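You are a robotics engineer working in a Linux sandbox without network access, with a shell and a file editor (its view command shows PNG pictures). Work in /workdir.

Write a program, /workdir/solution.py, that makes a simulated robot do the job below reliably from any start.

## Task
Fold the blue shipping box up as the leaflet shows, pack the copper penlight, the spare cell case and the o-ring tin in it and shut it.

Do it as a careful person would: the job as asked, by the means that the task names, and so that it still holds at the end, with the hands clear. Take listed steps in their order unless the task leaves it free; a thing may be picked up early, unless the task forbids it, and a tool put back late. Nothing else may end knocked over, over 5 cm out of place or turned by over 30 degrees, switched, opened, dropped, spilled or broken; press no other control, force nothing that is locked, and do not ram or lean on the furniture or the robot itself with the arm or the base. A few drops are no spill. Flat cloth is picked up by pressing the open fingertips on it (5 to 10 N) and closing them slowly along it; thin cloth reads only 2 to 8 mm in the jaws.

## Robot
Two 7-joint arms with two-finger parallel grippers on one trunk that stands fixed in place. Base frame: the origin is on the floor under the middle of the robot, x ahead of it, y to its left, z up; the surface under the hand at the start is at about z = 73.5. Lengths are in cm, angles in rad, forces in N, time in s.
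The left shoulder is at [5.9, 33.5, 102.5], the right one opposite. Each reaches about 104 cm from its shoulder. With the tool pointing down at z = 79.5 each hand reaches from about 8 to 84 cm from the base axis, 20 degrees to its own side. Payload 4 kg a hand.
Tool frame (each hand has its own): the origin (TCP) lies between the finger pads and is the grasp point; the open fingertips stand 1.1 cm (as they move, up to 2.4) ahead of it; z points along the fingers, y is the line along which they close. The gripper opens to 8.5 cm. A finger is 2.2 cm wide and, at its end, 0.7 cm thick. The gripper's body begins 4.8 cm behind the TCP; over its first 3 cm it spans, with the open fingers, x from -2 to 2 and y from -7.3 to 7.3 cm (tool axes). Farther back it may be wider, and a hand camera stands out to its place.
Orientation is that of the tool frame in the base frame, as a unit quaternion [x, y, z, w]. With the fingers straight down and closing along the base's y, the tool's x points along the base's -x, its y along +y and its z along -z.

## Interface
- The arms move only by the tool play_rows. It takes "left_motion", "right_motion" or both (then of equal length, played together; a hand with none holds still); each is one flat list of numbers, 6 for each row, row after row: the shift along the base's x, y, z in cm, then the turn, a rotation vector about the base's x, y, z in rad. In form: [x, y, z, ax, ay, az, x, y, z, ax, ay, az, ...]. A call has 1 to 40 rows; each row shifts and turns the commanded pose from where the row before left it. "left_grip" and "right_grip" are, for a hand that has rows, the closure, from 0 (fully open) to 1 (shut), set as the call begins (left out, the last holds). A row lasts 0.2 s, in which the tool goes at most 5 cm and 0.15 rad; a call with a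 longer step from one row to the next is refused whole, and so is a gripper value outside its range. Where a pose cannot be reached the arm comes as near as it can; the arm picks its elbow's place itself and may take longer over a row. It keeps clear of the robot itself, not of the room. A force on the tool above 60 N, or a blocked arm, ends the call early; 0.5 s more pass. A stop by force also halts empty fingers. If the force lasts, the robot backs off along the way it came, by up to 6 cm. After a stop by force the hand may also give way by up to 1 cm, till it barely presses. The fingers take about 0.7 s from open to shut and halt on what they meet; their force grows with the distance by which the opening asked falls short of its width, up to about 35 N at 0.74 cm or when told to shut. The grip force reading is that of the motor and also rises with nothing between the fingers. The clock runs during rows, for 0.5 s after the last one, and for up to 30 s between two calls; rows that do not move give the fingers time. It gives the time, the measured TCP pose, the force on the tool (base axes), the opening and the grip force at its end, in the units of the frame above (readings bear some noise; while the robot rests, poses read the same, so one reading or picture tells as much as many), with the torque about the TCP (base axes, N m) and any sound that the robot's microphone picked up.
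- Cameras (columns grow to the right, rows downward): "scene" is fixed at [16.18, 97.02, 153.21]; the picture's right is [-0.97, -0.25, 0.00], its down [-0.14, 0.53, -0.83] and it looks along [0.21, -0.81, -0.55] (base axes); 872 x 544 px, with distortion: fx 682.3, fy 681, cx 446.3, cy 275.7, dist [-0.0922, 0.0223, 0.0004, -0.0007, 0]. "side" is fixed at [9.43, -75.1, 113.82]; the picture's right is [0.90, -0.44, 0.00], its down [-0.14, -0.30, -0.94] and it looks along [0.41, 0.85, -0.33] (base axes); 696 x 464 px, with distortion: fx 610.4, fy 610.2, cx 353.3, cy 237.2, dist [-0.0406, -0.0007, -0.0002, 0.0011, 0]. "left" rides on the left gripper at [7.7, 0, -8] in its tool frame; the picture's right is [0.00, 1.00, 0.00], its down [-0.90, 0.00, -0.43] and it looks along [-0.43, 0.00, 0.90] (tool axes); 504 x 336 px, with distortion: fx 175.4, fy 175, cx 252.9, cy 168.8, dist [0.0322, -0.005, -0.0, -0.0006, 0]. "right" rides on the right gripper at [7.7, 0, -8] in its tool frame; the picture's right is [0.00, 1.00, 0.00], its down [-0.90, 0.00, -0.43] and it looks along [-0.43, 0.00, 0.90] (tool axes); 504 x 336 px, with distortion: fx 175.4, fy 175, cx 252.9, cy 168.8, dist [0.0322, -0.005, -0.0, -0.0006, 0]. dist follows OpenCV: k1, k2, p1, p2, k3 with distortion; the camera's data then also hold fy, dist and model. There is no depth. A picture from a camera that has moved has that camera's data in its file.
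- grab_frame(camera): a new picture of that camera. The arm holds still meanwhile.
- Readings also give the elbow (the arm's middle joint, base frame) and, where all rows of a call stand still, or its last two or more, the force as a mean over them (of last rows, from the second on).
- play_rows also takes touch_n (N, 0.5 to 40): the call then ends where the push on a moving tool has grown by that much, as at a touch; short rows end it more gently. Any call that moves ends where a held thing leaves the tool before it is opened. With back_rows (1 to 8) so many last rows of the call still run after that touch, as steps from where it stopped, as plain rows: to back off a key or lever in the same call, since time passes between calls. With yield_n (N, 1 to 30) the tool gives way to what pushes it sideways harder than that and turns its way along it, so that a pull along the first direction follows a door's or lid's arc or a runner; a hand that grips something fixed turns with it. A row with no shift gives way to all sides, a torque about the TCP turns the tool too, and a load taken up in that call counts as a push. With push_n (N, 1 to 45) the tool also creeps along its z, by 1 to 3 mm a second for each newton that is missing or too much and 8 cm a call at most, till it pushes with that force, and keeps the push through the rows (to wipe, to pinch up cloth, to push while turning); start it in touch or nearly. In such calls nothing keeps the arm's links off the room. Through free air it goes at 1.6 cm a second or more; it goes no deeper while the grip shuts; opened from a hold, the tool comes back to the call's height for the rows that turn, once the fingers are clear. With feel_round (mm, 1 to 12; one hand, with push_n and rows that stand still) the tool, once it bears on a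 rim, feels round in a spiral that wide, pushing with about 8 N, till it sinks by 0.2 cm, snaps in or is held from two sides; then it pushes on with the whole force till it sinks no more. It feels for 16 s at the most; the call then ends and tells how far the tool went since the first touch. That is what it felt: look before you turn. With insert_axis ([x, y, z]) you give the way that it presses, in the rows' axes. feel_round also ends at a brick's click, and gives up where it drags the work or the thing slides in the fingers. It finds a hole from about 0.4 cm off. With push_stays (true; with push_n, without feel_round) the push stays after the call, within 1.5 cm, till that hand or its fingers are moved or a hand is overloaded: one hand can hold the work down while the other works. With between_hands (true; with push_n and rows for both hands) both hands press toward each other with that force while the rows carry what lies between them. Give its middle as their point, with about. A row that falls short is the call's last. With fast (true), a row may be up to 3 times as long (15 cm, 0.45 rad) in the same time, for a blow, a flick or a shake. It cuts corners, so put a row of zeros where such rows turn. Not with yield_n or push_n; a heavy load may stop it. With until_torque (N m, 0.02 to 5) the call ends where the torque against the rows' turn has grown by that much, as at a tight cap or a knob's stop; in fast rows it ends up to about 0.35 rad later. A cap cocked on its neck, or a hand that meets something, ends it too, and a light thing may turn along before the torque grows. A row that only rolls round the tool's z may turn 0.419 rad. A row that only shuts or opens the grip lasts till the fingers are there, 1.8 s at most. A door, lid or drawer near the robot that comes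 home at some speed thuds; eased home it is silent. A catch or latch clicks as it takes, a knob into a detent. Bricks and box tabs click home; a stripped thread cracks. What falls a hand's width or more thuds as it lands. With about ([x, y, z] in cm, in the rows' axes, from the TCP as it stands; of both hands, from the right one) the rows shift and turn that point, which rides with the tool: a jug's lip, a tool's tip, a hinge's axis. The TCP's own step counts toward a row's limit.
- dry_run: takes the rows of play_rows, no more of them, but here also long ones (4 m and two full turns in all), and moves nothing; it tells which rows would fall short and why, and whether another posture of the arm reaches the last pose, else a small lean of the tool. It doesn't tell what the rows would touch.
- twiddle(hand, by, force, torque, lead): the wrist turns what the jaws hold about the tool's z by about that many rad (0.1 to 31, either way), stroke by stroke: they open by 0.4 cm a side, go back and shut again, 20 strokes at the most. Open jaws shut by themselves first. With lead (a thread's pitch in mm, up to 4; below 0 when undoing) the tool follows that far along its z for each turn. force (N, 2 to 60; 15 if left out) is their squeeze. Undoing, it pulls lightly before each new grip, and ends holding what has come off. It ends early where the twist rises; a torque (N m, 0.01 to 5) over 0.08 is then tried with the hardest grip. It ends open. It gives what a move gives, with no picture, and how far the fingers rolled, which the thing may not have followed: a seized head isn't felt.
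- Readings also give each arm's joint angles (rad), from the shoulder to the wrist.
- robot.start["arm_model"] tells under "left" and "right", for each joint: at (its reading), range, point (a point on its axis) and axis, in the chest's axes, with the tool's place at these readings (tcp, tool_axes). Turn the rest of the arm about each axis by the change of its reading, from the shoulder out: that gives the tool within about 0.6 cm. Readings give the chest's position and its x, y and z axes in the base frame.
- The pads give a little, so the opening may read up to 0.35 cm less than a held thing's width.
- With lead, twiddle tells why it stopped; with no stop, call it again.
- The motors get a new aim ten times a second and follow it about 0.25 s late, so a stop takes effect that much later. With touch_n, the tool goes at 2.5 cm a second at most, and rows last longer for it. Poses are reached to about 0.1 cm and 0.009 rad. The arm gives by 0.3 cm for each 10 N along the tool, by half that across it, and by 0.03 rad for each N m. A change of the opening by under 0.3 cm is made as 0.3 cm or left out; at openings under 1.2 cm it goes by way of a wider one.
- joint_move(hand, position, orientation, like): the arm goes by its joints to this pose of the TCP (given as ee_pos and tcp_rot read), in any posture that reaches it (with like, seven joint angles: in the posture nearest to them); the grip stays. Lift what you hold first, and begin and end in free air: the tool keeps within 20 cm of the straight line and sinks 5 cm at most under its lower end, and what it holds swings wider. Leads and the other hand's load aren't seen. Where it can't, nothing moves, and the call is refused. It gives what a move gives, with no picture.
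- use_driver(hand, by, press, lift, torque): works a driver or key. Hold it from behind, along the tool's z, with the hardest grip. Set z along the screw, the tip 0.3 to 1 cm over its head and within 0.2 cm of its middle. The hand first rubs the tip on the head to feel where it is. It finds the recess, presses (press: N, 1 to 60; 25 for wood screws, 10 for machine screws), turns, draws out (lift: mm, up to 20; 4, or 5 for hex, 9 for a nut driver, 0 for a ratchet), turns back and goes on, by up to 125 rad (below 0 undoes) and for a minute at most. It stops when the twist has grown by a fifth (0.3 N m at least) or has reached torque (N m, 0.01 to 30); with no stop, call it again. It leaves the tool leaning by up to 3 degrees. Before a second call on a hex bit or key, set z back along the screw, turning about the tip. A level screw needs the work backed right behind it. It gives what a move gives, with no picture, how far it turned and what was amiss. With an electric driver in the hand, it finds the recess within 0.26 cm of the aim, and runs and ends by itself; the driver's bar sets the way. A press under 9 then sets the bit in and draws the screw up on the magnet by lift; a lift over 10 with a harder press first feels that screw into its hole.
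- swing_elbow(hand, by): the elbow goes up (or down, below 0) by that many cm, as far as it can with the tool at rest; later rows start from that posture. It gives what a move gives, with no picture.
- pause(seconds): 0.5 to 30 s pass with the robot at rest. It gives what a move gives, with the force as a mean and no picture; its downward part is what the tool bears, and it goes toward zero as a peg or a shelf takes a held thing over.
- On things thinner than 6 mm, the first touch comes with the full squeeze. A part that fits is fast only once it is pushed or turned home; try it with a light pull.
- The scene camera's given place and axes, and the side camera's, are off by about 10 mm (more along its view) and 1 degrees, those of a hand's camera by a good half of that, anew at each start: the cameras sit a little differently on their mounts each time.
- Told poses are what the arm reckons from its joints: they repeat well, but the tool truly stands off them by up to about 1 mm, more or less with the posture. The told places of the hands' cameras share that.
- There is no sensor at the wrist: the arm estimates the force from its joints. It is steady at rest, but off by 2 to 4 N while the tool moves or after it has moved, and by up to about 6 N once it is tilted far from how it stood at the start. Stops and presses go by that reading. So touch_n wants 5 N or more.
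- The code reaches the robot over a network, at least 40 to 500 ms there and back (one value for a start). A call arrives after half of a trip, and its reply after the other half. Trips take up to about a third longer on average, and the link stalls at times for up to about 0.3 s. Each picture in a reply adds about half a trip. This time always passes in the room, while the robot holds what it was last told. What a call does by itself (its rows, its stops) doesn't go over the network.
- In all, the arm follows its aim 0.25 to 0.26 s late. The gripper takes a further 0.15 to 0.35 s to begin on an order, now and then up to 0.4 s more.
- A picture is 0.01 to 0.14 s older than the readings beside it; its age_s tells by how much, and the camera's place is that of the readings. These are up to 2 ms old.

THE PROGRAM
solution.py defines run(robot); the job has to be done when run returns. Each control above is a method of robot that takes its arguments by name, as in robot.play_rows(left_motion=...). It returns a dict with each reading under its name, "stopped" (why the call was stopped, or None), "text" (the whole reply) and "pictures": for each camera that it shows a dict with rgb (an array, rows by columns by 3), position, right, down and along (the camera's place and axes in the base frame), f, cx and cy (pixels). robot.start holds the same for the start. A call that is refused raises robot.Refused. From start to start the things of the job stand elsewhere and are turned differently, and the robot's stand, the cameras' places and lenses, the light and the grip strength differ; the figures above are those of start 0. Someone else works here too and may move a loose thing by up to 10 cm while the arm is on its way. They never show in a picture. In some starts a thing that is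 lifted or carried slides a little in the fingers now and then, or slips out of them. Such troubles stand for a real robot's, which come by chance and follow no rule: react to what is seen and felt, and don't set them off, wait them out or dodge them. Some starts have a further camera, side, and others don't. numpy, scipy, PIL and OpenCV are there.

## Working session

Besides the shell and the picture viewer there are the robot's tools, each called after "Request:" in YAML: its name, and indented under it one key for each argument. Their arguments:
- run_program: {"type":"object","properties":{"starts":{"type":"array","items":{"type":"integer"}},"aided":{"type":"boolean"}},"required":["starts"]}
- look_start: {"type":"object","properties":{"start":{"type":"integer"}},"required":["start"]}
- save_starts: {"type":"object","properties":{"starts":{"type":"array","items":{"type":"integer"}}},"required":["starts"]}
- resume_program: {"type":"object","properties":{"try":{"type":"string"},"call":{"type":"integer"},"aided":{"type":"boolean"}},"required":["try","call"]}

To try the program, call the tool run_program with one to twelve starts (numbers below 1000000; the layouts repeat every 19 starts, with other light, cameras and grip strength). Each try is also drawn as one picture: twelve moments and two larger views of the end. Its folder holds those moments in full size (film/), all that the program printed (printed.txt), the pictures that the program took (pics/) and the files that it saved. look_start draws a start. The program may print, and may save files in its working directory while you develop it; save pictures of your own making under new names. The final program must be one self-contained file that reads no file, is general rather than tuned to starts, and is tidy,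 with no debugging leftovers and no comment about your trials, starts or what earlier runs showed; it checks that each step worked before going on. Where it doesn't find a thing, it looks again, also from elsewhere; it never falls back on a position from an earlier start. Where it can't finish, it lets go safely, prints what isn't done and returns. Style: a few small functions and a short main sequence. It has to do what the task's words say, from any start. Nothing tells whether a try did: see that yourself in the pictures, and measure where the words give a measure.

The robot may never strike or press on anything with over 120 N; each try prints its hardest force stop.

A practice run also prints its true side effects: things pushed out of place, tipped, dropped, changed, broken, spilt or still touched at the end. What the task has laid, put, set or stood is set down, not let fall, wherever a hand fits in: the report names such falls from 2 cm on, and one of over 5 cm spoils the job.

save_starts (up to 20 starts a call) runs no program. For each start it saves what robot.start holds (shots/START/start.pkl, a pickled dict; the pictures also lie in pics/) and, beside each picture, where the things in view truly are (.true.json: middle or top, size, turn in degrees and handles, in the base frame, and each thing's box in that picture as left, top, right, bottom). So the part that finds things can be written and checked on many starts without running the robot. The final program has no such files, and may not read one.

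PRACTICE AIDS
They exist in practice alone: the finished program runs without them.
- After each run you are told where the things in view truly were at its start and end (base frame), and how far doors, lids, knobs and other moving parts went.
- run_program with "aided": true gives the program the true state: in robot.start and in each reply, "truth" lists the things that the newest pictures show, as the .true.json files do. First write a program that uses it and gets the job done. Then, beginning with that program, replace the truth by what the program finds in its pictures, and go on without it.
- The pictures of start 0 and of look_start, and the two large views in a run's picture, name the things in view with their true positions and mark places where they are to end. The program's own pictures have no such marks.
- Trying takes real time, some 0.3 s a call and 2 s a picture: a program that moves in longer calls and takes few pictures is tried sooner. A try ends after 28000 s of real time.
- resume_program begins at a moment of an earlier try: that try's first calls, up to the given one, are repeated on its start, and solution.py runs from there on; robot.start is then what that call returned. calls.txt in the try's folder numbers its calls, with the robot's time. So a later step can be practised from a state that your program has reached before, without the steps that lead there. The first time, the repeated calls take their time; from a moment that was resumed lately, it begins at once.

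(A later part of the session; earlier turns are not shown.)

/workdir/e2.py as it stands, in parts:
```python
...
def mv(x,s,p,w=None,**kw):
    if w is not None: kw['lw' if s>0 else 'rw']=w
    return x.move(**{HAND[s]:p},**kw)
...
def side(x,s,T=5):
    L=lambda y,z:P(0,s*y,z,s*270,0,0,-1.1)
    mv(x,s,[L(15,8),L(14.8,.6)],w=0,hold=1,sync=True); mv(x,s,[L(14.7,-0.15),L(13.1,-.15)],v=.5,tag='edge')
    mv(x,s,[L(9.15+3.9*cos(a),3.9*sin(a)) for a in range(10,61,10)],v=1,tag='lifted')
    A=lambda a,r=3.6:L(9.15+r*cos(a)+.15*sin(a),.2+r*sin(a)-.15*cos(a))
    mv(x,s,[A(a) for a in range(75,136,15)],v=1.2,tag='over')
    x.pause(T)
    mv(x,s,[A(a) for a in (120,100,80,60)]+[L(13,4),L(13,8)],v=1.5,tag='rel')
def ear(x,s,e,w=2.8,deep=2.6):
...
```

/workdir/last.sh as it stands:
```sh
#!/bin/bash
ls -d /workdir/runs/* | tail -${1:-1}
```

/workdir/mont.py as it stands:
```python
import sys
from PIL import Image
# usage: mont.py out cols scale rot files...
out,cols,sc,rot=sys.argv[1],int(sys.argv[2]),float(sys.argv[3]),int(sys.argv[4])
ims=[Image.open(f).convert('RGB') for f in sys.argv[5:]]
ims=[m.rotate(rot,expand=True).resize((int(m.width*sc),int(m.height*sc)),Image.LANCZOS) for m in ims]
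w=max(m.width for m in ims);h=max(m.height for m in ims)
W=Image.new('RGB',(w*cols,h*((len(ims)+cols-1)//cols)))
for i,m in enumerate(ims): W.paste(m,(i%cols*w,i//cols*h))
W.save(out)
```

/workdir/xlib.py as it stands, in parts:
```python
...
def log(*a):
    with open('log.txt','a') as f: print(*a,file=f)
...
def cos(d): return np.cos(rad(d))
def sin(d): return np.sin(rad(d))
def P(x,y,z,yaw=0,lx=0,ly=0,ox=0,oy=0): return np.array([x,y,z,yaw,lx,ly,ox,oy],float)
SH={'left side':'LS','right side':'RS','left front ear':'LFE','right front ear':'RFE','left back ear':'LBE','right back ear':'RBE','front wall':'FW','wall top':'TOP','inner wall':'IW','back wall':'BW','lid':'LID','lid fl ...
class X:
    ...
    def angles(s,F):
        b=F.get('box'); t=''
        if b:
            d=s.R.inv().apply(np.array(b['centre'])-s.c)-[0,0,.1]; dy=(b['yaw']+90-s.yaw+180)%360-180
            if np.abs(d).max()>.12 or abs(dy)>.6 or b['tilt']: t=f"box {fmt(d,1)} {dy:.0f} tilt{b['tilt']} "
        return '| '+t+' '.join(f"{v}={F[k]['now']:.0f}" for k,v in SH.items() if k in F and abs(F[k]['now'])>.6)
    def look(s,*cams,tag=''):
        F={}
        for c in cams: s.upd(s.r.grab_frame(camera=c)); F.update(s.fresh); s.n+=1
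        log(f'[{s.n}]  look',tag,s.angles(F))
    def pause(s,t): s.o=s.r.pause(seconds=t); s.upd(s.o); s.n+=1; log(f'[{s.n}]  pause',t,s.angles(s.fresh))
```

Request:
resume_program:
  try: "011_start7"
  call: 20
  aided: true

```text
start 7: the program ran to its end; ended at 131 s after 40 calls; force stops 0; side effects: box is still touched; picture: runs/012_start7/film.png
truly, at the start (base frame, cm): blue shipping box middle [44.4, -1.7, 73.6], turned -91.0 degrees; copper penlight middle [54.6, 16.9, 74.5], turned 6.0 degrees; blue shipping box inside top [44.5, -1.7, 73.8], turned -91.0 degrees; spare cell case middle [58.6, -24.8, 74.4], turned -50.0 degrees; o-ring tin middle [32.0, -28.5, 74.4], turned -46.0 degrees; blue shipping box left back ear middle [53.1, 9.7, 73.6], turned to 0.0 degrees (shut 90.0, open 0.0); yellow fuse middle [50.5, 29.5, 75.6], turned -90.0 degrees; blue shipping box left side middle [44.6, 9.9, 73.6], turned to 0.0 degrees (shut 90.0, open 0.0); blue shipping box left lid wing middle [61.5, 8.4, 73.6], turned to 0.0 degrees (shut 90.0, open 0.0); fuse stand middle [50.5, 29.5, 74.2], turned -90.0 degrees; ribbed parts rest middle [45.0, -41.5, 74.1], turned -90.0 degrees; lamp thumb nut middle [46.5, -55.0, 82.3], turned -90.0 degrees; pack cell middle [37.6, 30.8, 77.1], turned -90.0 degrees; burnt board middle [55.5, -41.5, 74.9], turned -90.0 degrees; blue shipping box left front ear middle [35.9, 10.0, 73.6], turned to -0.0 degrees (shut 90.0, open 0.0); blue shipping box back wall middle [52.9, -1.9, 73.6], turned to -0.0 degrees (shut 90.0, open 0.0)
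truly, at the end (base frame, cm): blue shipping box middle [44.9, -1.9, 73.6], turned -89.0 degrees; copper penlight middle [55.3, 17.5, 74.5], turned -15.0 degrees; blue shipping box inside top [45.1, -1.9, 73.8], turned -89.0 degrees; spare cell case middle [58.6, -24.8, 74.4], turned -50.0 degrees; o-ring tin middle [32.0, -28.5, 74.4], turned -46.0 degrees; blue shipping box left back ear middle [50.9, 5.5, 76.8], turned to 84.9 degrees (shut 90.0, open 0.0); blue shipping box right side middle [45.1, -11.6, 76.0], turned to 77.6 degrees (shut 90.0, open 0.0); blue shipping box right front ear middle [38.6, -8.8, 76.6], turned to 78.9 degrees (shut 90.0, open 0.0); blue shipping box right back ear middle [51.2, -8.9, 76.6], turned to 82.4 degrees (shut 90.0, open 0.0); blue shipping box front wall middle [36.4, -2.0, 73.6], turned to -0.0 degrees (shut 90.0, open 0.0); blue shipping box back wall middle [53.5, -1.8, 73.6], turned to 0.1 degrees (shut 90.0, open 0.0); blue shipping box left side middle [44.8, 8.0, 75.9], turned to 71.5 degrees (shut 90.0, open 0.0); blue shipping box left front ear middle [38.7, 5.2, 76.8], turned to 83.2 degrees (shut 90.0, open 0.0); blue shipping box wall top middle [33.6, -2.0, 73.7], turned to 0.3 degrees (shut 90.0, open 0.0); blue shipping box left lid wing middle [61.7, 8.8, 73.7], turned to 0.1 degrees (shut 90.0, open 0.0); blue shipping box inner wall middle [30.9, -2.1, 73.7], turned to 0.0 degrees (shut 90.0, open 0.0)
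truly, parts that move: blue shipping box left back ear turns from 90 (shut) to 0 (open) degrees: 0 at the start, 0 to 159.7 on the way, 84.9 at the end; blue shipping box left side turns from 90 (shut) to 0 (open) degrees: 0 at the start, 0 to 131.9 on the way, 71.5 at the end; blue shipping box left lid wing turns from 90 (shut) to 0 (open) degrees: 0 at the start, -0.1 to 0.1 on the way, 0.1 at the end; blue shipping box left front ear turns from 90 (shut) to 0 (open) degrees: -0 at the start, -0 to 156.6 on the way, 83.2 at the end; blue shipping box back wall turns from 90 (shut) to 0 (open) degrees: -0 at the start, -0 to 0.1 on the way, 0.1 at the end; blue shipping box right side turns from 90 (shut) to 0 (open) degrees: 0 at the start, 0 to 133.8 on the way, 77.6 at the end; blue shipping box right back ear turns from 90 (shut) to 0 (open) degrees: 0 at the start, -0.1 to 155.2 on the way, 82.4 at the end; blue shipping box right front ear turns from 90 (shut) to 0 (open) degrees: -0 at the start, -0 to 149.2 on the way, 78.9 at the end
```

```bash
cd /workdir; cat $(./last.sh)/log.txt
```

```text
[2] ear a r:-11.22,-8.46,1.41 F -1,-0,0 w0.0 | box 0.1,0.0,-0.0 -1 tilt0 LS=74 RS=80 RFE=13
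[3] ear a r:-10.41,-6.49,1.43 F -0,-1,0 w0.0 | box 0.1,0.0,-0.0 -1 tilt0 LS=74 RS=82 RFE=39
[4] ear a r:-8.30,-5.35,1.94 F -1,0,1 w0.0 | box 0.1,0.0,-0.0 -1 tilt0 LS=74 RS=79 RFE=74
[5] open r:-8.25,-5.28,2.14 F -1,1,-1 w4.5 | box 0.1,0.0,-0.0 -1 tilt0 LS=74 RS=79 RFE=74
[6] ear b r:-4.40,-5.34,2.70 F -1,0,-0 w4.5 | box 0.1,0.0,-0.0 -1 tilt0 LS=74 RS=75 RFE=126
[7] ear b r:-3.26,-6.85,2.69 F -1,2,0 w2.8 | box 0.1,0.0,-0.0 -1 tilt0 LS=74 RS=74 RFE=149
[8]  look  | box 0.1,0.0,-0.0 -1 tilt0 LS=74 RS=74 RFE=149
[9] ear c r:-8.67,-7.03,7.95 F -1,0,-1 w2.8 | box 0.1,-0.1,-0.0 -1 tilt0 LS=74 RS=73 RFE=79
[11] ear a r:11.26,-8.57,1.47 F -0,-1,0 w0.0 | box 0.1,-0.1,-0.0 -1 tilt0 LS=74 RS=79 RFE=79 RBE=14
[12] ear a r:10.39,-6.56,1.42 F 0,-1,1 w0.0 | box 0.1,-0.1,-0.0 -1 tilt0 LS=74 RS=82 RFE=79 RBE=40
[13] ear a r:8.29,-5.40,1.92 F 0,-0,-0 w0.0 | box 0.1,-0.1,-0.0 -1 tilt0 LS=74 RS=78 RFE=79 RBE=74
[14] open r:8.24,-5.44,2.11 F -1,0,0 w4.5 | box 0.1,-0.1,-0.0 -1 tilt0 LS=74 RS=79 RFE=79 RBE=75
[15] ear b r:4.38,-5.31,2.73 F -0,1,-0 w4.5 | box 0.1,-0.1,-0.0 -1 tilt0 LS=74 RS=75 RFE=79 RBE=125
[16] ear b r:3.25,-7.46,2.72 F -1,2,-0 w2.2 | box 0.1,-0.1,-0.0 -1 tilt0 LS=74 RS=74 RFE=79 RBE=155
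[17]  look  | box 0.1,-0.1,-0.0 -1 tilt0 LS=74 RS=74 RFE=79 RBE=155
[18] ear c r:8.66,-7.07,7.85 F -1,1,1 w2.2 | box 0.2,-0.1,-0.0 0 tilt0 LS=74 RS=78 RFE=79 RBE=82
[21] hold r:-0.06,-3.02,0.19 F -6,-4,26 w0.0 | box 0.1,0.0,-0.0 -1 tilt0 LS=74 RS=78 RFE=79 RBE=82
[23] ear a l:-11.41,8.64,0.65 F -2,5,12 w0.0 | LS=74 RS=78 LFE=11 RFE=79 RBE=82
[24] ear a l:-10.81,6.76,0.88 F -6,9,18 w0.0 | box 0.5,-0.3,-0.0 2 tilt0 LS=75 RS=78 LFE=26 RFE=79 RBE=82
[25] ear a l:-8.46,5.22,0.83 F -0,-2,0 w0.0 | box 0.5,-0.3,-0.0 2 tilt0 LS=83 RS=78 LFE=68 RFE=79 RBE=82
[26] open l:-8.44,5.22,1.06 F -1,-2,-0 w4.5 | box 0.5,-0.3,-0.0 2 tilt0 LS=82 RS=78 LFE=68 RFE=79 RBE=82
[27] ear b l:-4.48,5.22,1.66 F -0,-0,1 w4.5 | box 0.5,-0.3,-0.0 2 tilt0 LS=75 RS=78 LFE=127 RFE=79 RBE=82
[28] ear b l:-3.43,7.03,1.63 F -2,-1,2 w2.5 | box 0.5,-0.3,-0.0 2 tilt0 LS=69 RS=78 LFE=157 RFE=79 RBE=82
[29]  look  | box 0.5,-0.2,-0.0 2 tilt0 LS=69 RS=78 LFE=157 RFE=79 RBE=82
[30] ear c l:-8.76,7.03,6.84 F -0,-3,-0 w2.5 | box 0.5,-0.2,-0.0 2 tilt0 LS=67 RS=78 LFE=83 RFE=79 RBE=82
[32] ear a l:11.32,8.83,0.78 F -0,6,12 w0.0 | box 0.5,-0.2,-0.0 2 tilt0 LS=71 RS=78 LFE=83 RFE=79 LBE=12 RBE=82
[33] ear a l:10.59,6.80,0.83 F 2,4,13 w0.0 | box 0.5,-0.2,-0.0 2 tilt0 LS=76 RS=78 LFE=83 RFE=79 LBE=36 RBE=82
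[34] ear a l:8.10,5.26,0.82 F 0,-2,0 w0.0 | box 0.5,-0.2,-0.0 2 tilt0 LS=83 RS=78 LFE=83 RFE=79 LBE=82 RBE=82
[35] open l:8.04,5.30,1.06 F 1,-2,2 w4.5 | box 0.5,-0.2,-0.0 2 tilt0 LS=78 RS=78 LFE=83 RFE=79 LBE=83 RBE=82
[36] ear b l:4.20,5.30,1.62 F -0,-1,1 w4.5 | box 0.5,-0.2,-0.0 2 tilt0 LS=72 RS=78 LFE=83 RFE=79 LBE=134 RBE=82
[37] ear b l:3.08,7.12,1.64 F 0,-1,1 w2.5 | box 0.5,-0.2,-0.0 2 tilt0 LS=69 RS=78 LFE=83 RFE=79 LBE=160 RBE=82
[38]  look  | box 0.5,-0.2,-0.0 2 tilt0 LS=69 RS=78 LFE=83 RFE=79 LBE=160 RBE=82
[39] ear c l:8.53,6.98,6.87 F 0,-2,-2 w2.5 | box 0.5,-0.2,-0.0 2 tilt0 LS=72 RS=78 LFE=83 RFE=79 LBE=85 RBE=82
[40]  look  | box 0.5,-0.2,-0.0 2 tilt0 LS=72 RS=78 LFE=83 RFE=79 LBE=85 RBE=82
```

```bash
cd /workdir
cat >> e2.py <<'E'
def front(x):
    H=lambda z:P(4.3,-1,z,-270,15,-15,1.1)
    mv(x,-1,[H(8),H(1.8)],w=0,hold=1,sync=True); mv(x,-1,H(-.8),v=.6,tag='hold'); x.look('right')
    L=lambda u,z:P(-u,1,z,180,0,0,1.1)
    mv(x,1,[L(17.3,8),L(17.2,.6)],w=0,hold=1,sync=True); mv(x,1,[L(17.1,-.15),L(15.5,-.15)],v=.5,tag='edge')
    for a in (15,30,45): mv(x,1,L(11.3+4.1*cos(a),4.1*sin(a)),v=.7,tag=f'a{a}')
    for a in (30,45,60,75,89): mv(x,1,L(6.15+8.3*cos(a),8.3*sin(a)),v=1,tag=f'b{a}')
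    x.look('left','right')
E
cat > m.py <<'E'
def run(robot):
    x=X(robot,(44.9,-1.9,1))
    mv(x,-1,P(0,-3,6,-270,0,-20,1.1),hold=1,sync=True)
    front(x)
    mv(x,1,[P(-16,1,8,180)],tag='rel')
    F=lambda u,z,w,lx=0:P(u,2,z,270,lx,10,0,w/2)
    mv(x,1,[F(-16,7,4.5,-15)],w=4.5,hold=1,sync=True)
    for u,z,lx in ((-9,7.3,-20),(-6.5,7.3,-25),(-4.5,7,-25),(-3,6,-25),(-2.6,5,-20),(-2.4,4,-10),(-2.3,2.8,0)):
        mv(x,1,F(u,z,4.5,lx),v=.8,tag='roll')
        if z in (6,4): x.look('left')
    x.look('left','right','scene')
E
cat xlib.py e2.py m.py > solution.py
```

```text
(no output)
```

Request:
resume_program:
  try: "012_start7"
  call: 60
  aided: true

```text
start 7: the program ran to its end; ended at 166 s after 30 calls; force stops 0; side effects: box is still touched; box inner is still touched; picture: runs/013_start7/film.png
truly, at the start (base frame, cm): blue shipping box middle [44.4, -1.7, 73.6], turned -91.0 degrees; copper penlight middle [54.6, 16.9, 74.5], turned 6.0 degrees; blue shipping box inside top [44.5, -1.7, 73.8], turned -91.0 degrees; spare cell case middle [58.6, -24.8, 74.4], turned -50.0 degrees; o-ring tin middle [32.0, -28.5, 74.4], turned -46.0 degrees; blue shipping box left back ear middle [53.1, 9.7, 73.6], turned to 0.0 degrees (shut 90.0, open 0.0); yellow fuse middle [50.5, 29.5, 75.6], turned -90.0 degrees; blue shipping box left side middle [44.6, 9.9, 73.6], turned to 0.0 degrees (shut 90.0, open 0.0); blue shipping box left lid wing middle [61.5, 8.4, 73.6], turned to 0.0 degrees (shut 90.0, open 0.0); fuse stand middle [50.5, 29.5, 74.2], turned -90.0 degrees; ribbed parts rest middle [45.0, -41.5, 74.1], turned -90.0 degrees; lamp thumb nut middle [46.5, -55.0, 82.3], turned -90.0 degrees; pack cell middle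 [37.6, 30.8, 77.1], turned -90.0 degrees; burnt board middle [55.5, -41.5, 74.9], turned -90.0 degrees; blue shipping box left front ear middle [35.9, 10.0, 73.6], turned to -0.0 degrees (shut 90.0, open 0.0); blue shipping box back wall middle [52.9, -1.9, 73.6], turned to -0.0 degrees (shut 90.0, open 0.0)
truly, at the end (base frame, cm): blue shipping box middle [45.4, -1.8, 73.6], turned -89.0 degrees; copper penlight middle [55.3, 17.5, 74.5], turned -15.0 degrees; blue shipping box inside top [45.6, -1.8, 73.8], turned -89.0 degrees; spare cell case middle [58.6, -24.8, 74.4], turned -50.0 degrees; o-ring tin middle [32.0, -28.5, 74.4], turned -46.0 degrees; blue shipping box inner wall middle [37.7, -1.9, 77.4], turned to 7.0 degrees (shut 90.0, open 0.0); blue shipping box back wall middle [54.0, -1.7, 73.6], turned to 0.1 degrees (shut 90.0, open 0.0); blue shipping box front wall middle [37.1, -1.9, 74.8], turned to 28.2 degrees (shut 90.0, open 0.0); blue shipping box left front ear middle [40.0, 5.0, 76.7], turned to 98.4 degrees (shut 90.0, open 0.0); blue shipping box wall top middle [35.3, -1.9, 76.1], turned to 116.3 degrees (shut 90.0, open 0.0); blue shipping box right back ear middle [51.7, -8.2, 76.1], turned to 82.3 degrees (shut 90.0, open 0.0); blue shipping box left back ear middle [51.4, 5.3, 76.6], turned to 84.8 degrees (shut 90.0, open 0.0); blue shipping box right front ear middle [39.7, -8.1, 76.1], turned to 91.0 degrees (shut 90.0, open 0.0); blue shipping box right side middle [45.5, -11.0, 76.1], turned to 89.5 degrees (shut 90.0, open 0.0); blue shipping box left side middle [45.3, 7.9, 76.0], turned to 76.6 degrees (shut 90.0, open 0.0); blue shipping box lid middle [62.0, -1.7, 73.7], turned to -0.1 degrees (shut 90.0, open 0.0)
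truly, parts that move: blue shipping box left back ear turns from 90 (shut) to 0 (open) degrees: 0 at the start, 0 to 159.7 on the way, 84.8 at the end; blue shipping box left side turns from 90 (shut) to 0 (open) degrees: 0 at the start, 0 to 83.3 on the way, 76.6 at the end; blue shipping box left lid wing turns from 90 (shut) to 0 (open) degrees: 0 at the start, -0.1 to 0.1 on the way, 0.1 at the end; blue shipping box left front ear turns from 90 (shut) to 0 (open) degrees: -0 at the start, -0 to 156.6 on the way, 98.4 at the end; blue shipping box back wall turns from 90 (shut) to 0 (open) degrees: -0 at the start, -0 to 0.1 on the way, 0.1 at the end; blue shipping box right side turns from 90 (shut) to 0 (open) degrees: 79.5 at the start, 72.6 to 89.5 on the way, 89.5 at the end; blue shipping box front wall turns from 90 (shut) to 0 (open) degrees: 0 at the start, -0.1 to 49.4 on the way, 28.2 at the end; blue shipping box wall top turns from 90 (shut) to 0 (open) degrees: -0 at the start, -0 to 116.3 on the way, 116.3 at the end
```

```bash
cd /workdir; cat $(./last.sh)/log.txt; P=$(./last.sh)/pics; python3 mont.py /tmp/a.png 3 0.9 0 $(ls $P/*png | tail -7 | head -6)
```

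```text
[3] hold r:4.36,-1.03,0.21 F -4,-3,18 w0.0 | LS=72 RS=78 LFE=83 RFE=79 LBE=85 RBE=82
[4]  look  | LS=72 RS=78 LFE=83 RFE=79 LBE=85 RBE=82
[6] edge l:-16.09,1.03,-0.08 F -12,-2,5 w0.0 | box 0.2,0.1,-0.0 0 tilt0 LS=72 RS=78 LFE=83 RFE=79 LBE=85 RBE=82
[7] a15 l:-15.88,1.11,0.86 F -8,1,-1 w0.0 | box 0.4,0.1,-0.0 0 tilt0 LS=72 RS=78 LFE=83 RFE=79 LBE=85 RBE=82 FW=4 TOP=2 IW=2
[8] a30 l:-15.56,1.13,1.86 F -11,0,1 w0.0 | box 0.5,0.1,-0.0 0 tilt0 LS=72 RS=78 LFE=83 RFE=79 LBE=85 RBE=82 FW=5 TOP=7 IW=6
[9] a45 l:-15.07,1.11,2.76 F -14,0,4 w0.0 | box 0.6,0.1,-0.0 0 tilt0 LS=72 RS=78 LFE=83 RFE=79 LBE=85 RBE=82 FW=5 TOP=13 IW=12
[10] b30 l:-13.70,1.08,4.13 F -6,-0,4 w0.0 | box 0.6,0.1,-0.0 0 tilt0 LS=72 RS=78 LFE=83 RFE=79 LBE=85 RBE=82 FW=1 TOP=35 IW=19
[11] b45 l:-12.22,1.06,5.79 F -4,-0,2 w0.0 | box 0.6,0.1,-0.0 0 tilt0 LS=72 RS=78 LFE=83 RFE=79 LBE=85 RBE=82 FW=11 TOP=43 IW=19
[12] b60 l:-10.39,1.04,7.05 F -3,-1,-0 w0.0 | box 0.6,0.1,-0.0 0 tilt0 LS=72 RS=78 LFE=83 RFE=79 LBE=85 RBE=82 FW=22 TOP=50 IW=19
[13] b75 l:-8.31,1.03,7.99 F -2,-1,1 w0.0 | box 0.6,0.1,-0.0 0 tilt0 LS=72 RS=78 LFE=83 RFE=79 LBE=85 RBE=82 FW=37 TOP=52 IW=18
[14] b89 l:-6.29,1.02,8.29 F -1,0,1 w0.0 | box 0.6,0.1,-0.0 0 tilt0 LS=72 RS=78 LFE=83 RFE=79 LBE=85 RBE=82 FW=49 TOP=55 IW=17
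[16]  look  | box 0.6,0.1,-0.0 0 tilt0 LS=72 RS=78 LFE=83 RFE=79 LBE=85 RBE=82 FW=49 TOP=55 IW=17
[17] rel l:-15.96,0.95,7.97 F 0,-1,0 w0.0 | box 0.6,0.1,-0.0 0 tilt0 LS=72 RS=78 LFE=83 RFE=79 LBE=85 RBE=82 FW=21 TOP=26 IW=7
[19] roll l:-9.05,2.03,7.31 F -0,1,2 w4.5 | box 0.5,0.1,-0.0 0 tilt0 LS=72 RS=78 LFE=83 RFE=79 LBE=85 RBE=82 FW=22 TOP=27 IW=7
[20] roll l:-6.69,2.02,7.26 F -1,1,1 w4.5 | box 0.5,0.1,-0.0 0 tilt0 LS=72 RS=78 LFE=83 RFE=79 LBE=85 RBE=82 FW=31 TOP=35 IW=10
[21] roll l:-4.77,2.06,7.17 F -5,1,7 w4.6 | box 0.5,0.1,-0.0 0 tilt0 LS=72 RS=78 LFE=83 RFE=79 LBE=85 RBE=82 FW=38 TOP=58 IW=14
[22] roll l:-3.49,2.04,6.35 F -8,1,12 w4.6 | box 0.5,0.1,-0.0 0 tilt0 LS=74 RS=80 LFE=96 RFE=89 LBE=85 RBE=82 FW=38 TOP=100 IW=12
[23]  look  | box 0.5,0.1,-0.0 0 tilt0 LS=74 RS=80 LFE=96 RFE=89 LBE=85 RBE=82 FW=38 TOP=100 IW=12
[24] roll l:-3.27,1.99,5.59 F -11,3,18 w4.7 | box 0.5,0.1,-0.0 0 tilt0 LS=80 RS=87 LFE=108 RFE=96 LBE=85 RBE=82 FW=35 TOP=111 IW=9
[25] roll l:-3.19,1.92,4.65 F -12,-0,18 w4.8 | box 0.5,0.1,-0.0 0 tilt0 LS=80 RS=88 LFE=106 RFE=94 LBE=85 RBE=82 FW=33 TOP=113 IW=8
[26]  look  | box 0.5,0.1,-0.0 0 tilt0 LS=80 RS=88 LFE=106 RFE=94 LBE=85 RBE=82 FW=33 TOP=113 IW=8
[27] roll l:-3.29,1.85,3.54 F -15,-1,17 w4.9 | box 0.5,0.1,-0.0 0 tilt0 LS=77 RS=89 LFE=99 RFE=91 LBE=85 RBE=82 FW=28 TOP=116 IW=7
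[30]  look  | box 0.5,0.1,-0.0 0 tilt0 LS=77 RS=90 LFE=98 RFE=91 LBE=85 RBE=82 FW=28 TOP=116 IW=7
```

View /tmp/a.png

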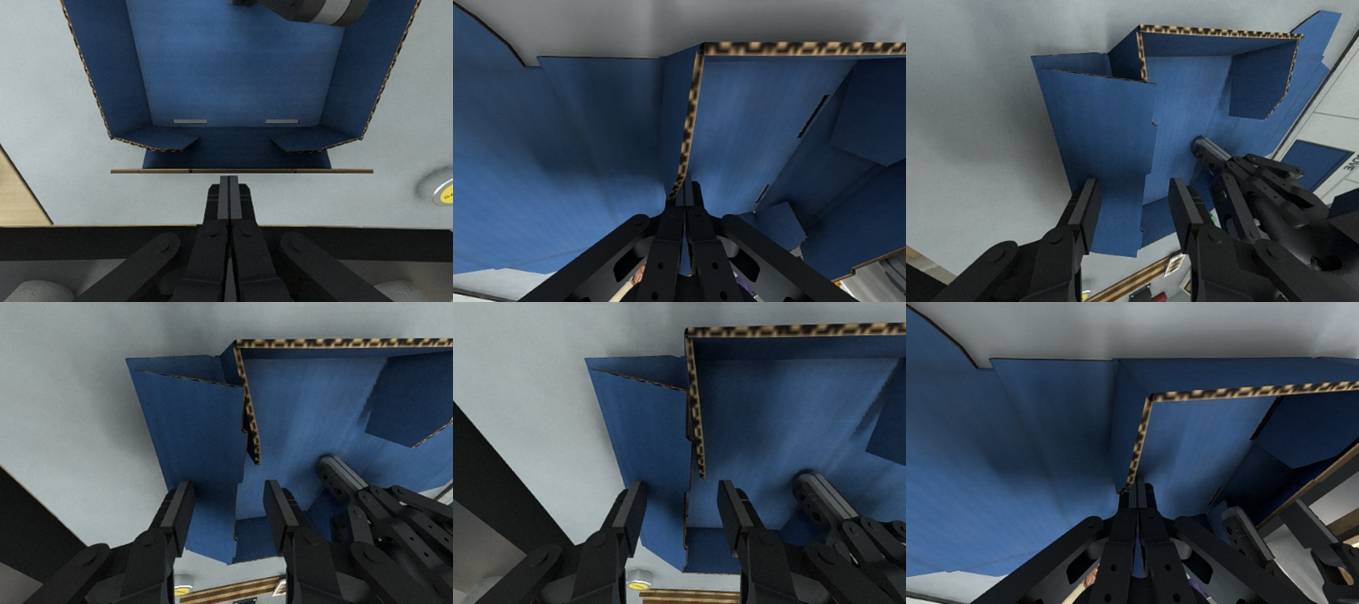

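```bash
cd /workdir; python3 - <<'E'
s=open('e2.py').read()
b=s.index("def front")
s=s[:b]+'''def front(x):
    H=lambda z:P(4.3,-1,z,-270,15,-15,1.1)
    mv(x,-1,[H(8),H(1.8)],w=0,hold=1,sync=True); mv(x,-1,H(-1.3),v=.6,tag='hold'); x.look('right')
    L=lambda u,z:P(-u,1,z,180,0,0,1.1)
    mv(x,1,[L(17.3,8),L(17.2,.6)],w=0,hold=1,sync=True); mv(x,1,[L(17.1,-.15),L(15.7,-.15)],v=.5,tag='edge')
    for A in ((7,15),(22,30),(40,50),(60,70),(80,89)): mv(x,1,[L(6.15+9.6*cos(a),9.6*sin(a)) for a in A],v=1,tag=f'b{A}')
    mv(x,1,[L(9,10.5),L(17,8)],tag='rel')
def roll(x):
    F=lambda u,z,w,lx=0,o=.7:P(u,2,z,270,lx,10,0,w/2+o)
    mv(x,1,[F(-15,5,5,-25)],w=5,hold=1,sync=True)
    for u,z,lx in ((-12,5.5,-25),(-9,8,-25),(-6.3,9,-25),(-4,8.7,-25),(-2.2,7.2,-25),(-1.4,5.3,-20),(-1.4,4,-10),(-1.4,2.8,0)):
        mv(x,1,F(u,z,5,lx),v=.8,tag='roll')
        if z in (7.2,4): x.look('left')
    x.look('left')
    G=lambda w,z:P(-6.4,2,z,270,0,10,0,-w/2)
    for w in (3,2,1.4,0):
        mv(x,1,G(max(w,1.1),1.8),w=w,v=.5,hold=3,tag=f'pinch {w}')
    mv(x,1,P(-5.8,2,1.8,270,0,10),w=4,hold=3,tag='open')
    x.look('left','right')
'''
open('e2.py','w').write(s)
E
cat > m.py <<'E'
def run(robot):
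    x=X(robot,(44.9,-1.9,1))
    mv(x,-1,P(0,-3,6,-270,0,-20,1.1),hold=1,sync=True)
    front(x); roll(x)
E
cat xlib.py e2.py m.py > solution.py
```

```text
(no output)
```

Request:
resume_program:
  try: "012_start7"
  call: 60
  aided: true

```text
start 7: the program ran to its end; ended at 174 s after 31 calls; force stops 0; side effects: box is still touched; picture: runs/014_start7/film.png
truly, at the start (base frame, cm): blue shipping box middle [44.4, -1.7, 73.6], turned -91.0 degrees; copper penlight middle [54.6, 16.9, 74.5], turned 6.0 degrees; blue shipping box inside top [44.5, -1.7, 73.8], turned -91.0 degrees; spare cell case middle [58.6, -24.8, 74.4], turned -50.0 degrees; o-ring tin middle [32.0, -28.5, 74.4], turned -46.0 degrees; blue shipping box left back ear middle [53.1, 9.7, 73.6], turned to 0.0 degrees (shut 90.0, open 0.0); yellow fuse middle [50.5, 29.5, 75.6], turned -90.0 degrees; blue shipping box left side middle [44.6, 9.9, 73.6], turned to 0.0 degrees (shut 90.0, open 0.0); blue shipping box left lid wing middle [61.5, 8.4, 73.6], turned to 0.0 degrees (shut 90.0, open 0.0); fuse stand middle [50.5, 29.5, 74.2], turned -90.0 degrees; ribbed parts rest middle [45.0, -41.5, 74.1], turned -90.0 degrees; lamp thumb nut middle [46.5, -55.0, 82.3], turned -90.0 degrees; pack cell middle [37.6, 30.8, 77.1], turned -90.0 degrees; burnt board middle [55.5, -41.5, 74.9], turned -90.0 degrees; blue shipping box left front ear middle [35.9, 10.0, 73.6], turned to -0.0 degrees (shut 90.0, open 0.0); blue shipping box back wall middle [52.9, -1.9, 73.6], turned to -0.0 degrees (shut 90.0, open 0.0)
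truly, at the end (base frame, cm): blue shipping box middle [45.1, -1.7, 73.6], turned -89.0 degrees; copper penlight middle [55.3, 17.5, 74.5], turned -15.0 degrees; blue shipping box inside top [45.3, -1.7, 73.8], turned -89.0 degrees; spare cell case middle [58.6, -24.8, 74.4], turned -50.0 degrees; o-ring tin middle [32.0, -28.5, 74.4], turned -46.0 degrees; blue shipping box back wall middle [53.7, -1.6, 73.6], turned to 0.2 degrees (shut 90.0, open 0.0); blue shipping box left front ear middle [38.9, 5.4, 76.9], turned to 83.1 degrees (shut 90.0, open 0.0); blue shipping box front wall middle [36.6, -1.8, 73.7], turned to 0.1 degrees (shut 90.0, open 0.0); blue shipping box right back ear middle [51.4, -8.7, 76.6], turned to 82.4 degrees (shut 90.0, open 0.0); blue shipping box wall top middle [33.8, -1.8, 73.7], turned to 0.2 degrees (shut 90.0, open 0.0); blue shipping box left back ear middle [51.1, 5.7, 76.8], turned to 84.8 degrees (shut 90.0, open 0.0); blue shipping box right front ear middle [38.8, -8.6, 76.6], turned to 78.8 degrees (shut 90.0, open 0.0); blue shipping box inner wall middle [31.1, -1.8, 73.7], turned to 0.4 degrees (shut 90.0, open 0.0); blue shipping box left side middle [45.0, 8.2, 75.9], turned to 71.5 degrees (shut 90.0, open 0.0); blue shipping box right side middle [45.2, -11.4, 76.0], turned to 77.5 degrees (shut 90.0, open 0.0); blue shipping box lid middle [61.8, -1.5, 73.7], turned to -0.2 degrees (shut 90.0, open 0.0)
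truly, parts that move: blue shipping box left back ear turns from 90 (shut) to 0 (open) degrees: 0 at the start, 0 to 84.9 on the way, 84.8 at the end; blue shipping box left side turns from 90 (shut) to 0 (open) degrees: 0 at the start, 0 to 71.5 on the way, 71.5 at the end; blue shipping box left lid wing turns from 90 (shut) to 0 (open) degrees: 0 at the start, 0 to 0.1 on the way, 0.1 at the end; blue shipping box left front ear turns from 90 (shut) to 0 (open) degrees: -0 at the start, -0 to 83.2 on the way, 83.1 at the end; blue shipping box back wall turns from 90 (shut) to 0 (open) degrees: -0 at the start, -0 to 0.2 on the way, 0.2 at the end; blue shipping box right side turns from 90 (shut) to 0 (open) degrees: 77.6 at the start, 77.5 to 77.6 on the way, 77.5 at the end; blue shipping box right front ear turns from 90 (shut) to 0 (open) degrees: 78.9 at the start, 78.8 to 78.9 on the way, 78.8 at the end; blue shipping box right back ear turns from 90 (shut) to 0 (open) degrees: 82.4 at the start, 82.4 to 82.4 on the way, 82.4 at the end
```

```bash
cd /workdir; cat $(./last.sh)/log.txt; P=$(./last.sh)/pics; python3 mont.py /tmp/a.png 3 0.8 0 $(ls $P/*png | tail -5)
```

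```text
[3] hold r:4.35,-1.02,0.20 F -7,-6,28 w0.0 | LS=72 RS=78 LFE=83 RFE=79 LBE=85 RBE=82
[4]  look  | LS=72 RS=78 LFE=83 RFE=79 LBE=85 RBE=82
[6] edge l:-16.19,1.05,-0.10 F -9,-1,1 w0.0 | LS=72 RS=78 LFE=83 RFE=79 LBE=85 RBE=82
[7] b(7, 15) l:-15.77,1.10,2.45 F -6,-1,-1 w0.0 | box 0.2,0.2,-0.0 0 tilt0 LS=72 RS=78 LFE=83 RFE=79 LBE=85 RBE=82 FW=9 TOP=6 IW=6
[8] b(22, 30) l:-14.38,1.01,4.93 F -0,-1,1 w0.0 | box 0.2,0.2,-0.0 0 tilt0 LS=72 RS=78 LFE=83 RFE=79 LBE=85 RBE=82
[9] b(40, 50) l:-12.23,0.99,7.45 F 1,-2,0 w0.0 | box 0.2,0.2,-0.0 0 tilt0 LS=72 RS=78 LFE=83 RFE=79 LBE=85 RBE=82
[10] b(60, 70) l:-9.37,0.98,9.13 F 1,-1,0 w0.0 | box 0.2,0.2,-0.0 0 tilt0 LS=72 RS=78 LFE=83 RFE=79 LBE=85 RBE=82
[11] b(80, 89) l:-6.28,0.95,9.64 F 0,-2,0 w0.0 | box 0.2,0.2,-0.0 0 tilt0 LS=72 RS=78 LFE=83 RFE=79 LBE=85 RBE=82
[12] rel l:-16.91,0.99,8.07 F -1,-0,1 w0.0 | box 0.2,0.2,-0.0 0 tilt0 LS=72 RS=78 LFE=83 RFE=79 LBE=85 RBE=82
[14] roll l:-11.92,2.02,5.50 F 2,1,1 w5.0 | box 0.2,0.2,-0.0 0 tilt0 LS=72 RS=78 LFE=83 RFE=79 LBE=85 RBE=82
[15] roll l:-8.94,1.95,8.02 F -0,-0,1 w5.0 | box 0.2,0.2,-0.0 0 tilt0 LS=72 RS=78 LFE=83 RFE=79 LBE=85 RBE=82
[16] roll l:-6.29,2.03,8.96 F 1,0,2 w5.0 | box 0.2,0.2,-0.0 0 tilt0 LS=72 RS=78 LFE=83 RFE=79 LBE=85 RBE=82
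[17] roll l:-3.96,2.01,8.71 F 0,0,2 w5.0 | box 0.2,0.2,-0.0 0 tilt0 LS=72 RS=78 LFE=83 RFE=79 LBE=85 RBE=82
[18] roll l:-2.20,1.93,7.19 F 0,0,2 w5.0 | box 0.2,0.2,-0.0 0 tilt0 LS=72 RS=78 LFE=83 RFE=79 LBE=85 RBE=82
[19]  look  | box 0.2,0.2,-0.0 0 tilt0 LS=72 RS=78 LFE=83 RFE=79 LBE=85 RBE=82
[20] roll l:-1.38,1.92,5.40 F 0,0,2 w5.0 | box 0.2,0.2,-0.0 0 tilt0 LS=72 RS=78 LFE=83 RFE=79 LBE=85 RBE=82
[21] roll l:-1.39,1.99,3.97 F 0,-1,1 w5.0 | box 0.2,0.2,-0.0 0 tilt0 LS=72 RS=78 LFE=83 RFE=79 LBE=85 RBE=82
[22]  look  | box 0.2,0.2,-0.0 0 tilt0 LS=72 RS=78 LFE=83 RFE=79 LBE=85 RBE=82
[23] roll l:-1.43,1.94,2.87 F 0,-1,2 w5.0 | box 0.2,0.2,-0.0 0 tilt0 LS=72 RS=78 LFE=83 RFE=79 LBE=85 RBE=82
[24]  look  | box 0.2,0.2,-0.0 0 tilt0 LS=72 RS=78 LFE=83 RFE=79 LBE=85 RBE=82
[25] pinch 3 l:-6.42,1.94,1.83 F 1,-0,0 w3.0 | box 0.2,0.2,-0.0 0 tilt0 LS=72 RS=78 LFE=83 RFE=79 LBE=85 RBE=82
[26] pinch 2 l:-6.41,1.97,1.81 F 0,-0,0 w2.0 | box 0.2,0.2,-0.0 0 tilt0 LS=72 RS=78 LFE=83 RFE=79 LBE=85 RBE=82
[27] pinch 1.4 l:-6.38,1.90,1.80 F 0,-1,-0 w1.4 | box 0.2,0.2,-0.0 0 tilt0 LS=72 RS=78 LFE=83 RFE=79 LBE=85 RBE=82
[28] pinch 0 l:-6.41,1.98,1.85 F -0,-1,0 w0.0 | box 0.2,0.2,-0.0 0 tilt0 LS=72 RS=78 LFE=83 RFE=79 LBE=85 RBE=82
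[29] open l:-5.77,1.93,1.86 F 0,-1,0 w4.0 | box 0.2,0.2,-0.0 0 tilt0 LS=72 RS=78 LFE=83 RFE=79 LBE=85 RBE=82
[31]  look  | box 0.2,0.2,-0.0 0 tilt0 LS=72 RS=78 LFE=83 RFE=79 LBE=85 RBE=82
```

View /tmp/a.png

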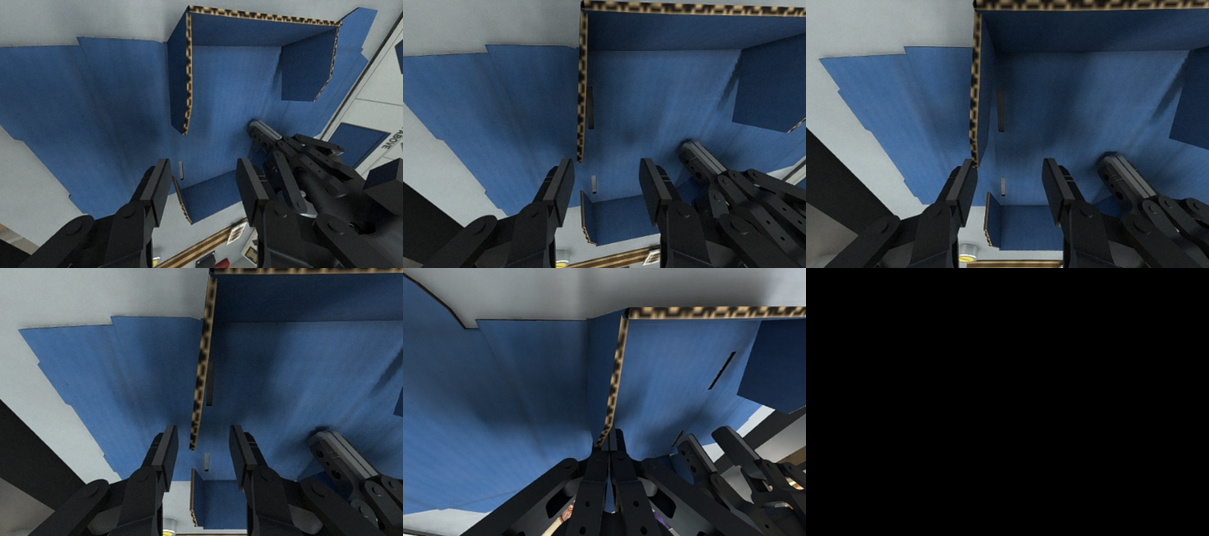

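```bash
cd /workdir; python3 - <<'E'
s=open('e2.py').read()
s=s.replace("L(15.7,-.15)","L(15.45,-.15)").replace("[L(6.15+9.6*cos(a),9.6*sin(a)) for a in A]","[L(6.15+r*cos(a),r*sin(a)) for a in A for r in [np.interp(a,[0,25],[9.3,8.9])]]")
open('e2.py','w').write(s)
s=open('xlib.py').read()
s=s.replace("""        return '| '+t+' '.join(f"{v}={F[k]['now']:.0f}" for k,v in SH.items() if k in F and abs(F[k]['now'])>.6)""",
"""        out=[]
        if t!=s.shown.get('box',''): out.append(t or 'box home'); s.shown['box']=t
        for k,v in SH.items():
            if k in F and abs(F[k]['now']-s.shown.get(k,0))>.9: out.append(f"{v}={F[k]['now']:.0f}"); s.shown[k]=F[k]['now']
        return '| '+' '.join(out)""").replace("s.n=0\n","s.n=0; s.shown={}\n")
s=s.replace("log(f'[{s.n}]  look',tag,s.angles(F))","log(f'[{s.n}]  look',tag,s.angles(F),'  (unseen:',*[v for k,v in SH.items() if k not in s.fresh],')')")
open('xlib.py','w').write(s)
E
cat xlib.py e2.py m.py > solution.py
```

```text
(no output)
```

Request:
resume_program:
  try: "012_start7"
  call: 60
  aided: true

```text
start 7: the program ran to its end; ended at 175 s after 31 calls; force stops 0; side effects: box is still touched; box inner is still touched; picture: runs/015_start7/film.png
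truly, at the start (base frame, cm): blue shipping box middle [44.4, -1.7, 73.6], turned -91.0 degrees; copper penlight middle [54.6, 16.9, 74.5], turned 6.0 degrees; blue shipping box inside top [44.5, -1.7, 73.8], turned -91.0 degrees; spare cell case middle [58.6, -24.8, 74.4], turned -50.0 degrees; o-ring tin middle [32.0, -28.5, 74.4], turned -46.0 degrees; blue shipping box left back ear middle [53.1, 9.7, 73.6], turned to 0.0 degrees (shut 90.0, open 0.0); yellow fuse middle [50.5, 29.5, 75.6], turned -90.0 degrees; blue shipping box left side middle [44.6, 9.9, 73.6], turned to 0.0 degrees (shut 90.0, open 0.0); blue shipping box left lid wing middle [61.5, 8.4, 73.6], turned to 0.0 degrees (shut 90.0, open 0.0); fuse stand middle [50.5, 29.5, 74.2], turned -90.0 degrees; ribbed parts rest middle [45.0, -41.5, 74.1], turned -90.0 degrees; lamp thumb nut middle [46.5, -55.0, 82.3], turned -90.0 degrees; pack cell middle [37.6, 30.8, 77.1], turned -90.0 degrees; burnt board middle [55.5, -41.5, 74.9], turned -90.0 degrees; blue shipping box left front ear middle [35.9, 10.0, 73.6], turned to -0.0 degrees (shut 90.0, open 0.0); blue shipping box back wall middle [52.9, -1.9, 73.6], turned to -0.0 degrees (shut 90.0, open 0.0)
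truly, at the end (base frame, cm): blue shipping box middle [45.3, -1.7, 73.6], turned -89.0 degrees; copper penlight middle [55.3, 17.5, 74.5], turned -15.0 degrees; blue shipping box inside top [45.5, -1.7, 73.8], turned -89.0 degrees; spare cell case middle [58.6, -24.8, 74.4], turned -50.0 degrees; o-ring tin middle [32.0, -28.5, 74.4], turned -46.0 degrees; blue shipping box wall top middle [38.9, -1.8, 78.5], turned to 83.3 degrees (shut 90.0, open 0.0); blue shipping box front wall middle [38.9, -1.8, 76.0], turned to 82.4 degrees (shut 90.0, open 0.0); blue shipping box inner wall middle [41.6, -1.7, 78.4], turned to 17.4 degrees (shut 90.0, open 0.0); blue shipping box back wall middle [53.9, -1.6, 73.6], turned to 0.3 degrees (shut 90.0, open 0.0); blue shipping box left front ear middle [39.4, 4.6, 76.2], turned to 88.9 degrees (shut 90.0, open 0.0); blue shipping box right back ear middle [51.6, -8.2, 76.1], turned to 82.3 degrees (shut 90.0, open 0.0); blue shipping box left back ear middle [51.3, 4.9, 76.1], turned to 84.8 degrees (shut 90.0, open 0.0); blue shipping box right front ear middle [39.5, -8.1, 76.2], turned to 88.9 degrees (shut 90.0, open 0.0); blue shipping box left side middle [45.3, 7.5, 76.1], turned to 87.7 degrees (shut 90.0, open 0.0); blue shipping box right side middle [45.4, -11.0, 76.1], turned to 87.7 degrees (shut 90.0, open 0.0); blue shipping box lid middle [62.0, -1.5, 73.7], turned to -0.3 degrees (shut 90.0, open 0.0)
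truly, parts that move: blue shipping box left back ear turns from 90 (shut) to 0 (open) degrees: 0 at the start, 0 to 84.9 on the way, 84.8 at the end; blue shipping box left side turns from 90 (shut) to 0 (open) degrees: 0 at the start, 0 to 92 on the way, 87.7 at the end; blue shipping box left lid wing turns from 90 (shut) to 0 (open) degrees: 0 at the start, 0 to 0.1 on the way, 0.1 at the end; blue shipping box left front ear turns from 90 (shut) to 0 (open) degrees: -0 at the start, -0 to 120.6 on the way, 88.9 at the end; blue shipping box back wall turns from 90 (shut) to 0 (open) degrees: -0 at the start, -0 to 0.3 on the way, 0.3 at the end; blue shipping box right side turns from 90 (shut) to 0 (open) degrees: 77.6 at the start, 74.4 to 90.9 on the way, 87.7 at the end; blue shipping box right front ear turns from 90 (shut) to 0 (open) degrees: 78.9 at the start, 78.8 to 121.2 on the way, 88.9 at the end; blue shipping box right back ear turns from 90 (shut) to 0 (open) degrees: 82.4 at the start, 82.3 to 82.4 on the way, 82.3 at the end
```

```bash
cd /workdir; cat $(./last.sh)/log.txt; P=$(./last.sh)/pics; python3 mont.py /tmp/a.png 3 0.8 0 $(ls $P/*png | tail -5)
```

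```text
[3] hold r:4.36,-1.02,0.20 F -6,-5,26 w0.0 | LS=72 RS=78 LFE=83 RFE=79 LBE=85 RBE=82
[4]  look  |    (unseen: TOP IW FLAP )
[6] edge l:-16.09,1.05,-0.09 F -12,-1,5 w0.0 | box 0.2,0.1,-0.0 0 tilt0 
[7] b(7, 15) l:-15.56,1.11,2.24 F -9,-1,1 w0.0 | box 0.4,0.2,-0.0 0 tilt0  FW=6 TOP=8 IW=7
[8] b(22, 30) l:-14.32,1.10,4.40 F -8,1,3 w0.0 | FW=10 TOP=22 IW=15
[9] b(40, 50) l:-12.13,1.10,6.78 F -5,-1,0 w0.0 | box 0.5,0.2,-0.0 0 tilt0  FW=23 TOP=34
[10] b(60, 70) l:-9.26,1.02,8.43 F -3,-1,2 w0.0 | FW=43 TOP=38 IW=13
[11] b(80, 89) l:-6.26,0.97,8.97 F -3,-2,3 w0.0 | RS=76 RFE=82 FW=64 IW=11
[12] rel l:-17.00,1.00,8.03 F 0,-0,-1 w0.0 | RFE=79 FW=28 TOP=16 IW=1
[14] roll l:-12.03,1.96,5.43 F 0,0,0 w5.0 | FW=39 TOP=19 IW=2
[15] roll l:-9.02,2.00,7.96 F -0,1,0 w5.0 | FW=58 TOP=23 IW=4
[16] roll l:-6.32,1.96,8.94 F -2,0,2 w5.0 | RS=75 RFE=84 FW=74 TOP=25 IW=4
[17] roll l:-4.07,1.93,8.68 F -1,1,2 w5.0 | LFE=91 RFE=90 FW=86 TOP=28 IW=6
[18] roll l:-2.26,1.92,7.31 F -2,-0,5 w5.0 | LS=73 LFE=110 RFE=113 FW=96 TOP=40 IW=11
[19]  look  |    (unseen: FLAP LW RW )
[20] roll l:-1.11,1.86,6.31 F -0,2,18 w5.3 | LS=76 RS=76 LFE=121 RFE=121 TOP=49 IW=20
[21] roll l:-1.13,1.75,4.52 F 2,-3,8 w5.4 | LS=89 RS=89 LFE=109 RFE=103 FW=80 TOP=79 IW=25
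[22]  look  | LFE=108 RFE=102 FW=79 TOP=80   (unseen: FLAP LW RW )
[23] roll l:-1.23,1.67,3.41 F -1,-5,11 w5.6 | box 0.4,0.2,-0.0 0 tilt0  LS=92 RS=91 LFE=105 RFE=98 TOP=86
[24]  look  |    (unseen: FLAP LW RW )
[25] pinch 3 l:-6.31,1.77,2.53 F -2,-1,15 w3.8 | LS=86 RS=87 LFE=102 RFE=94 FW=89 TOP=76 IW=16
[26] pinch 2 l:-6.26,1.77,2.43 F -0,-3,11 w3.8 | LFE=95 RFE=89 FW=83 TOP=80 IW=17
[27] pinch 1.4 l:-6.25,1.77,2.40 F 0,-3,10 w3.8 | LS=88 LFE=90 FW=80 TOP=84
[28] pinch 0 l:-6.20,1.78,2.38 F 1,-5,8 w3.8 | RS=88 LFE=89 FW=79 IW=18
[29] open l:-5.64,1.81,2.19 F -1,-4,7 w4.6 | FW=83
[31]  look  |    (unseen: FLAP LW RW )
```

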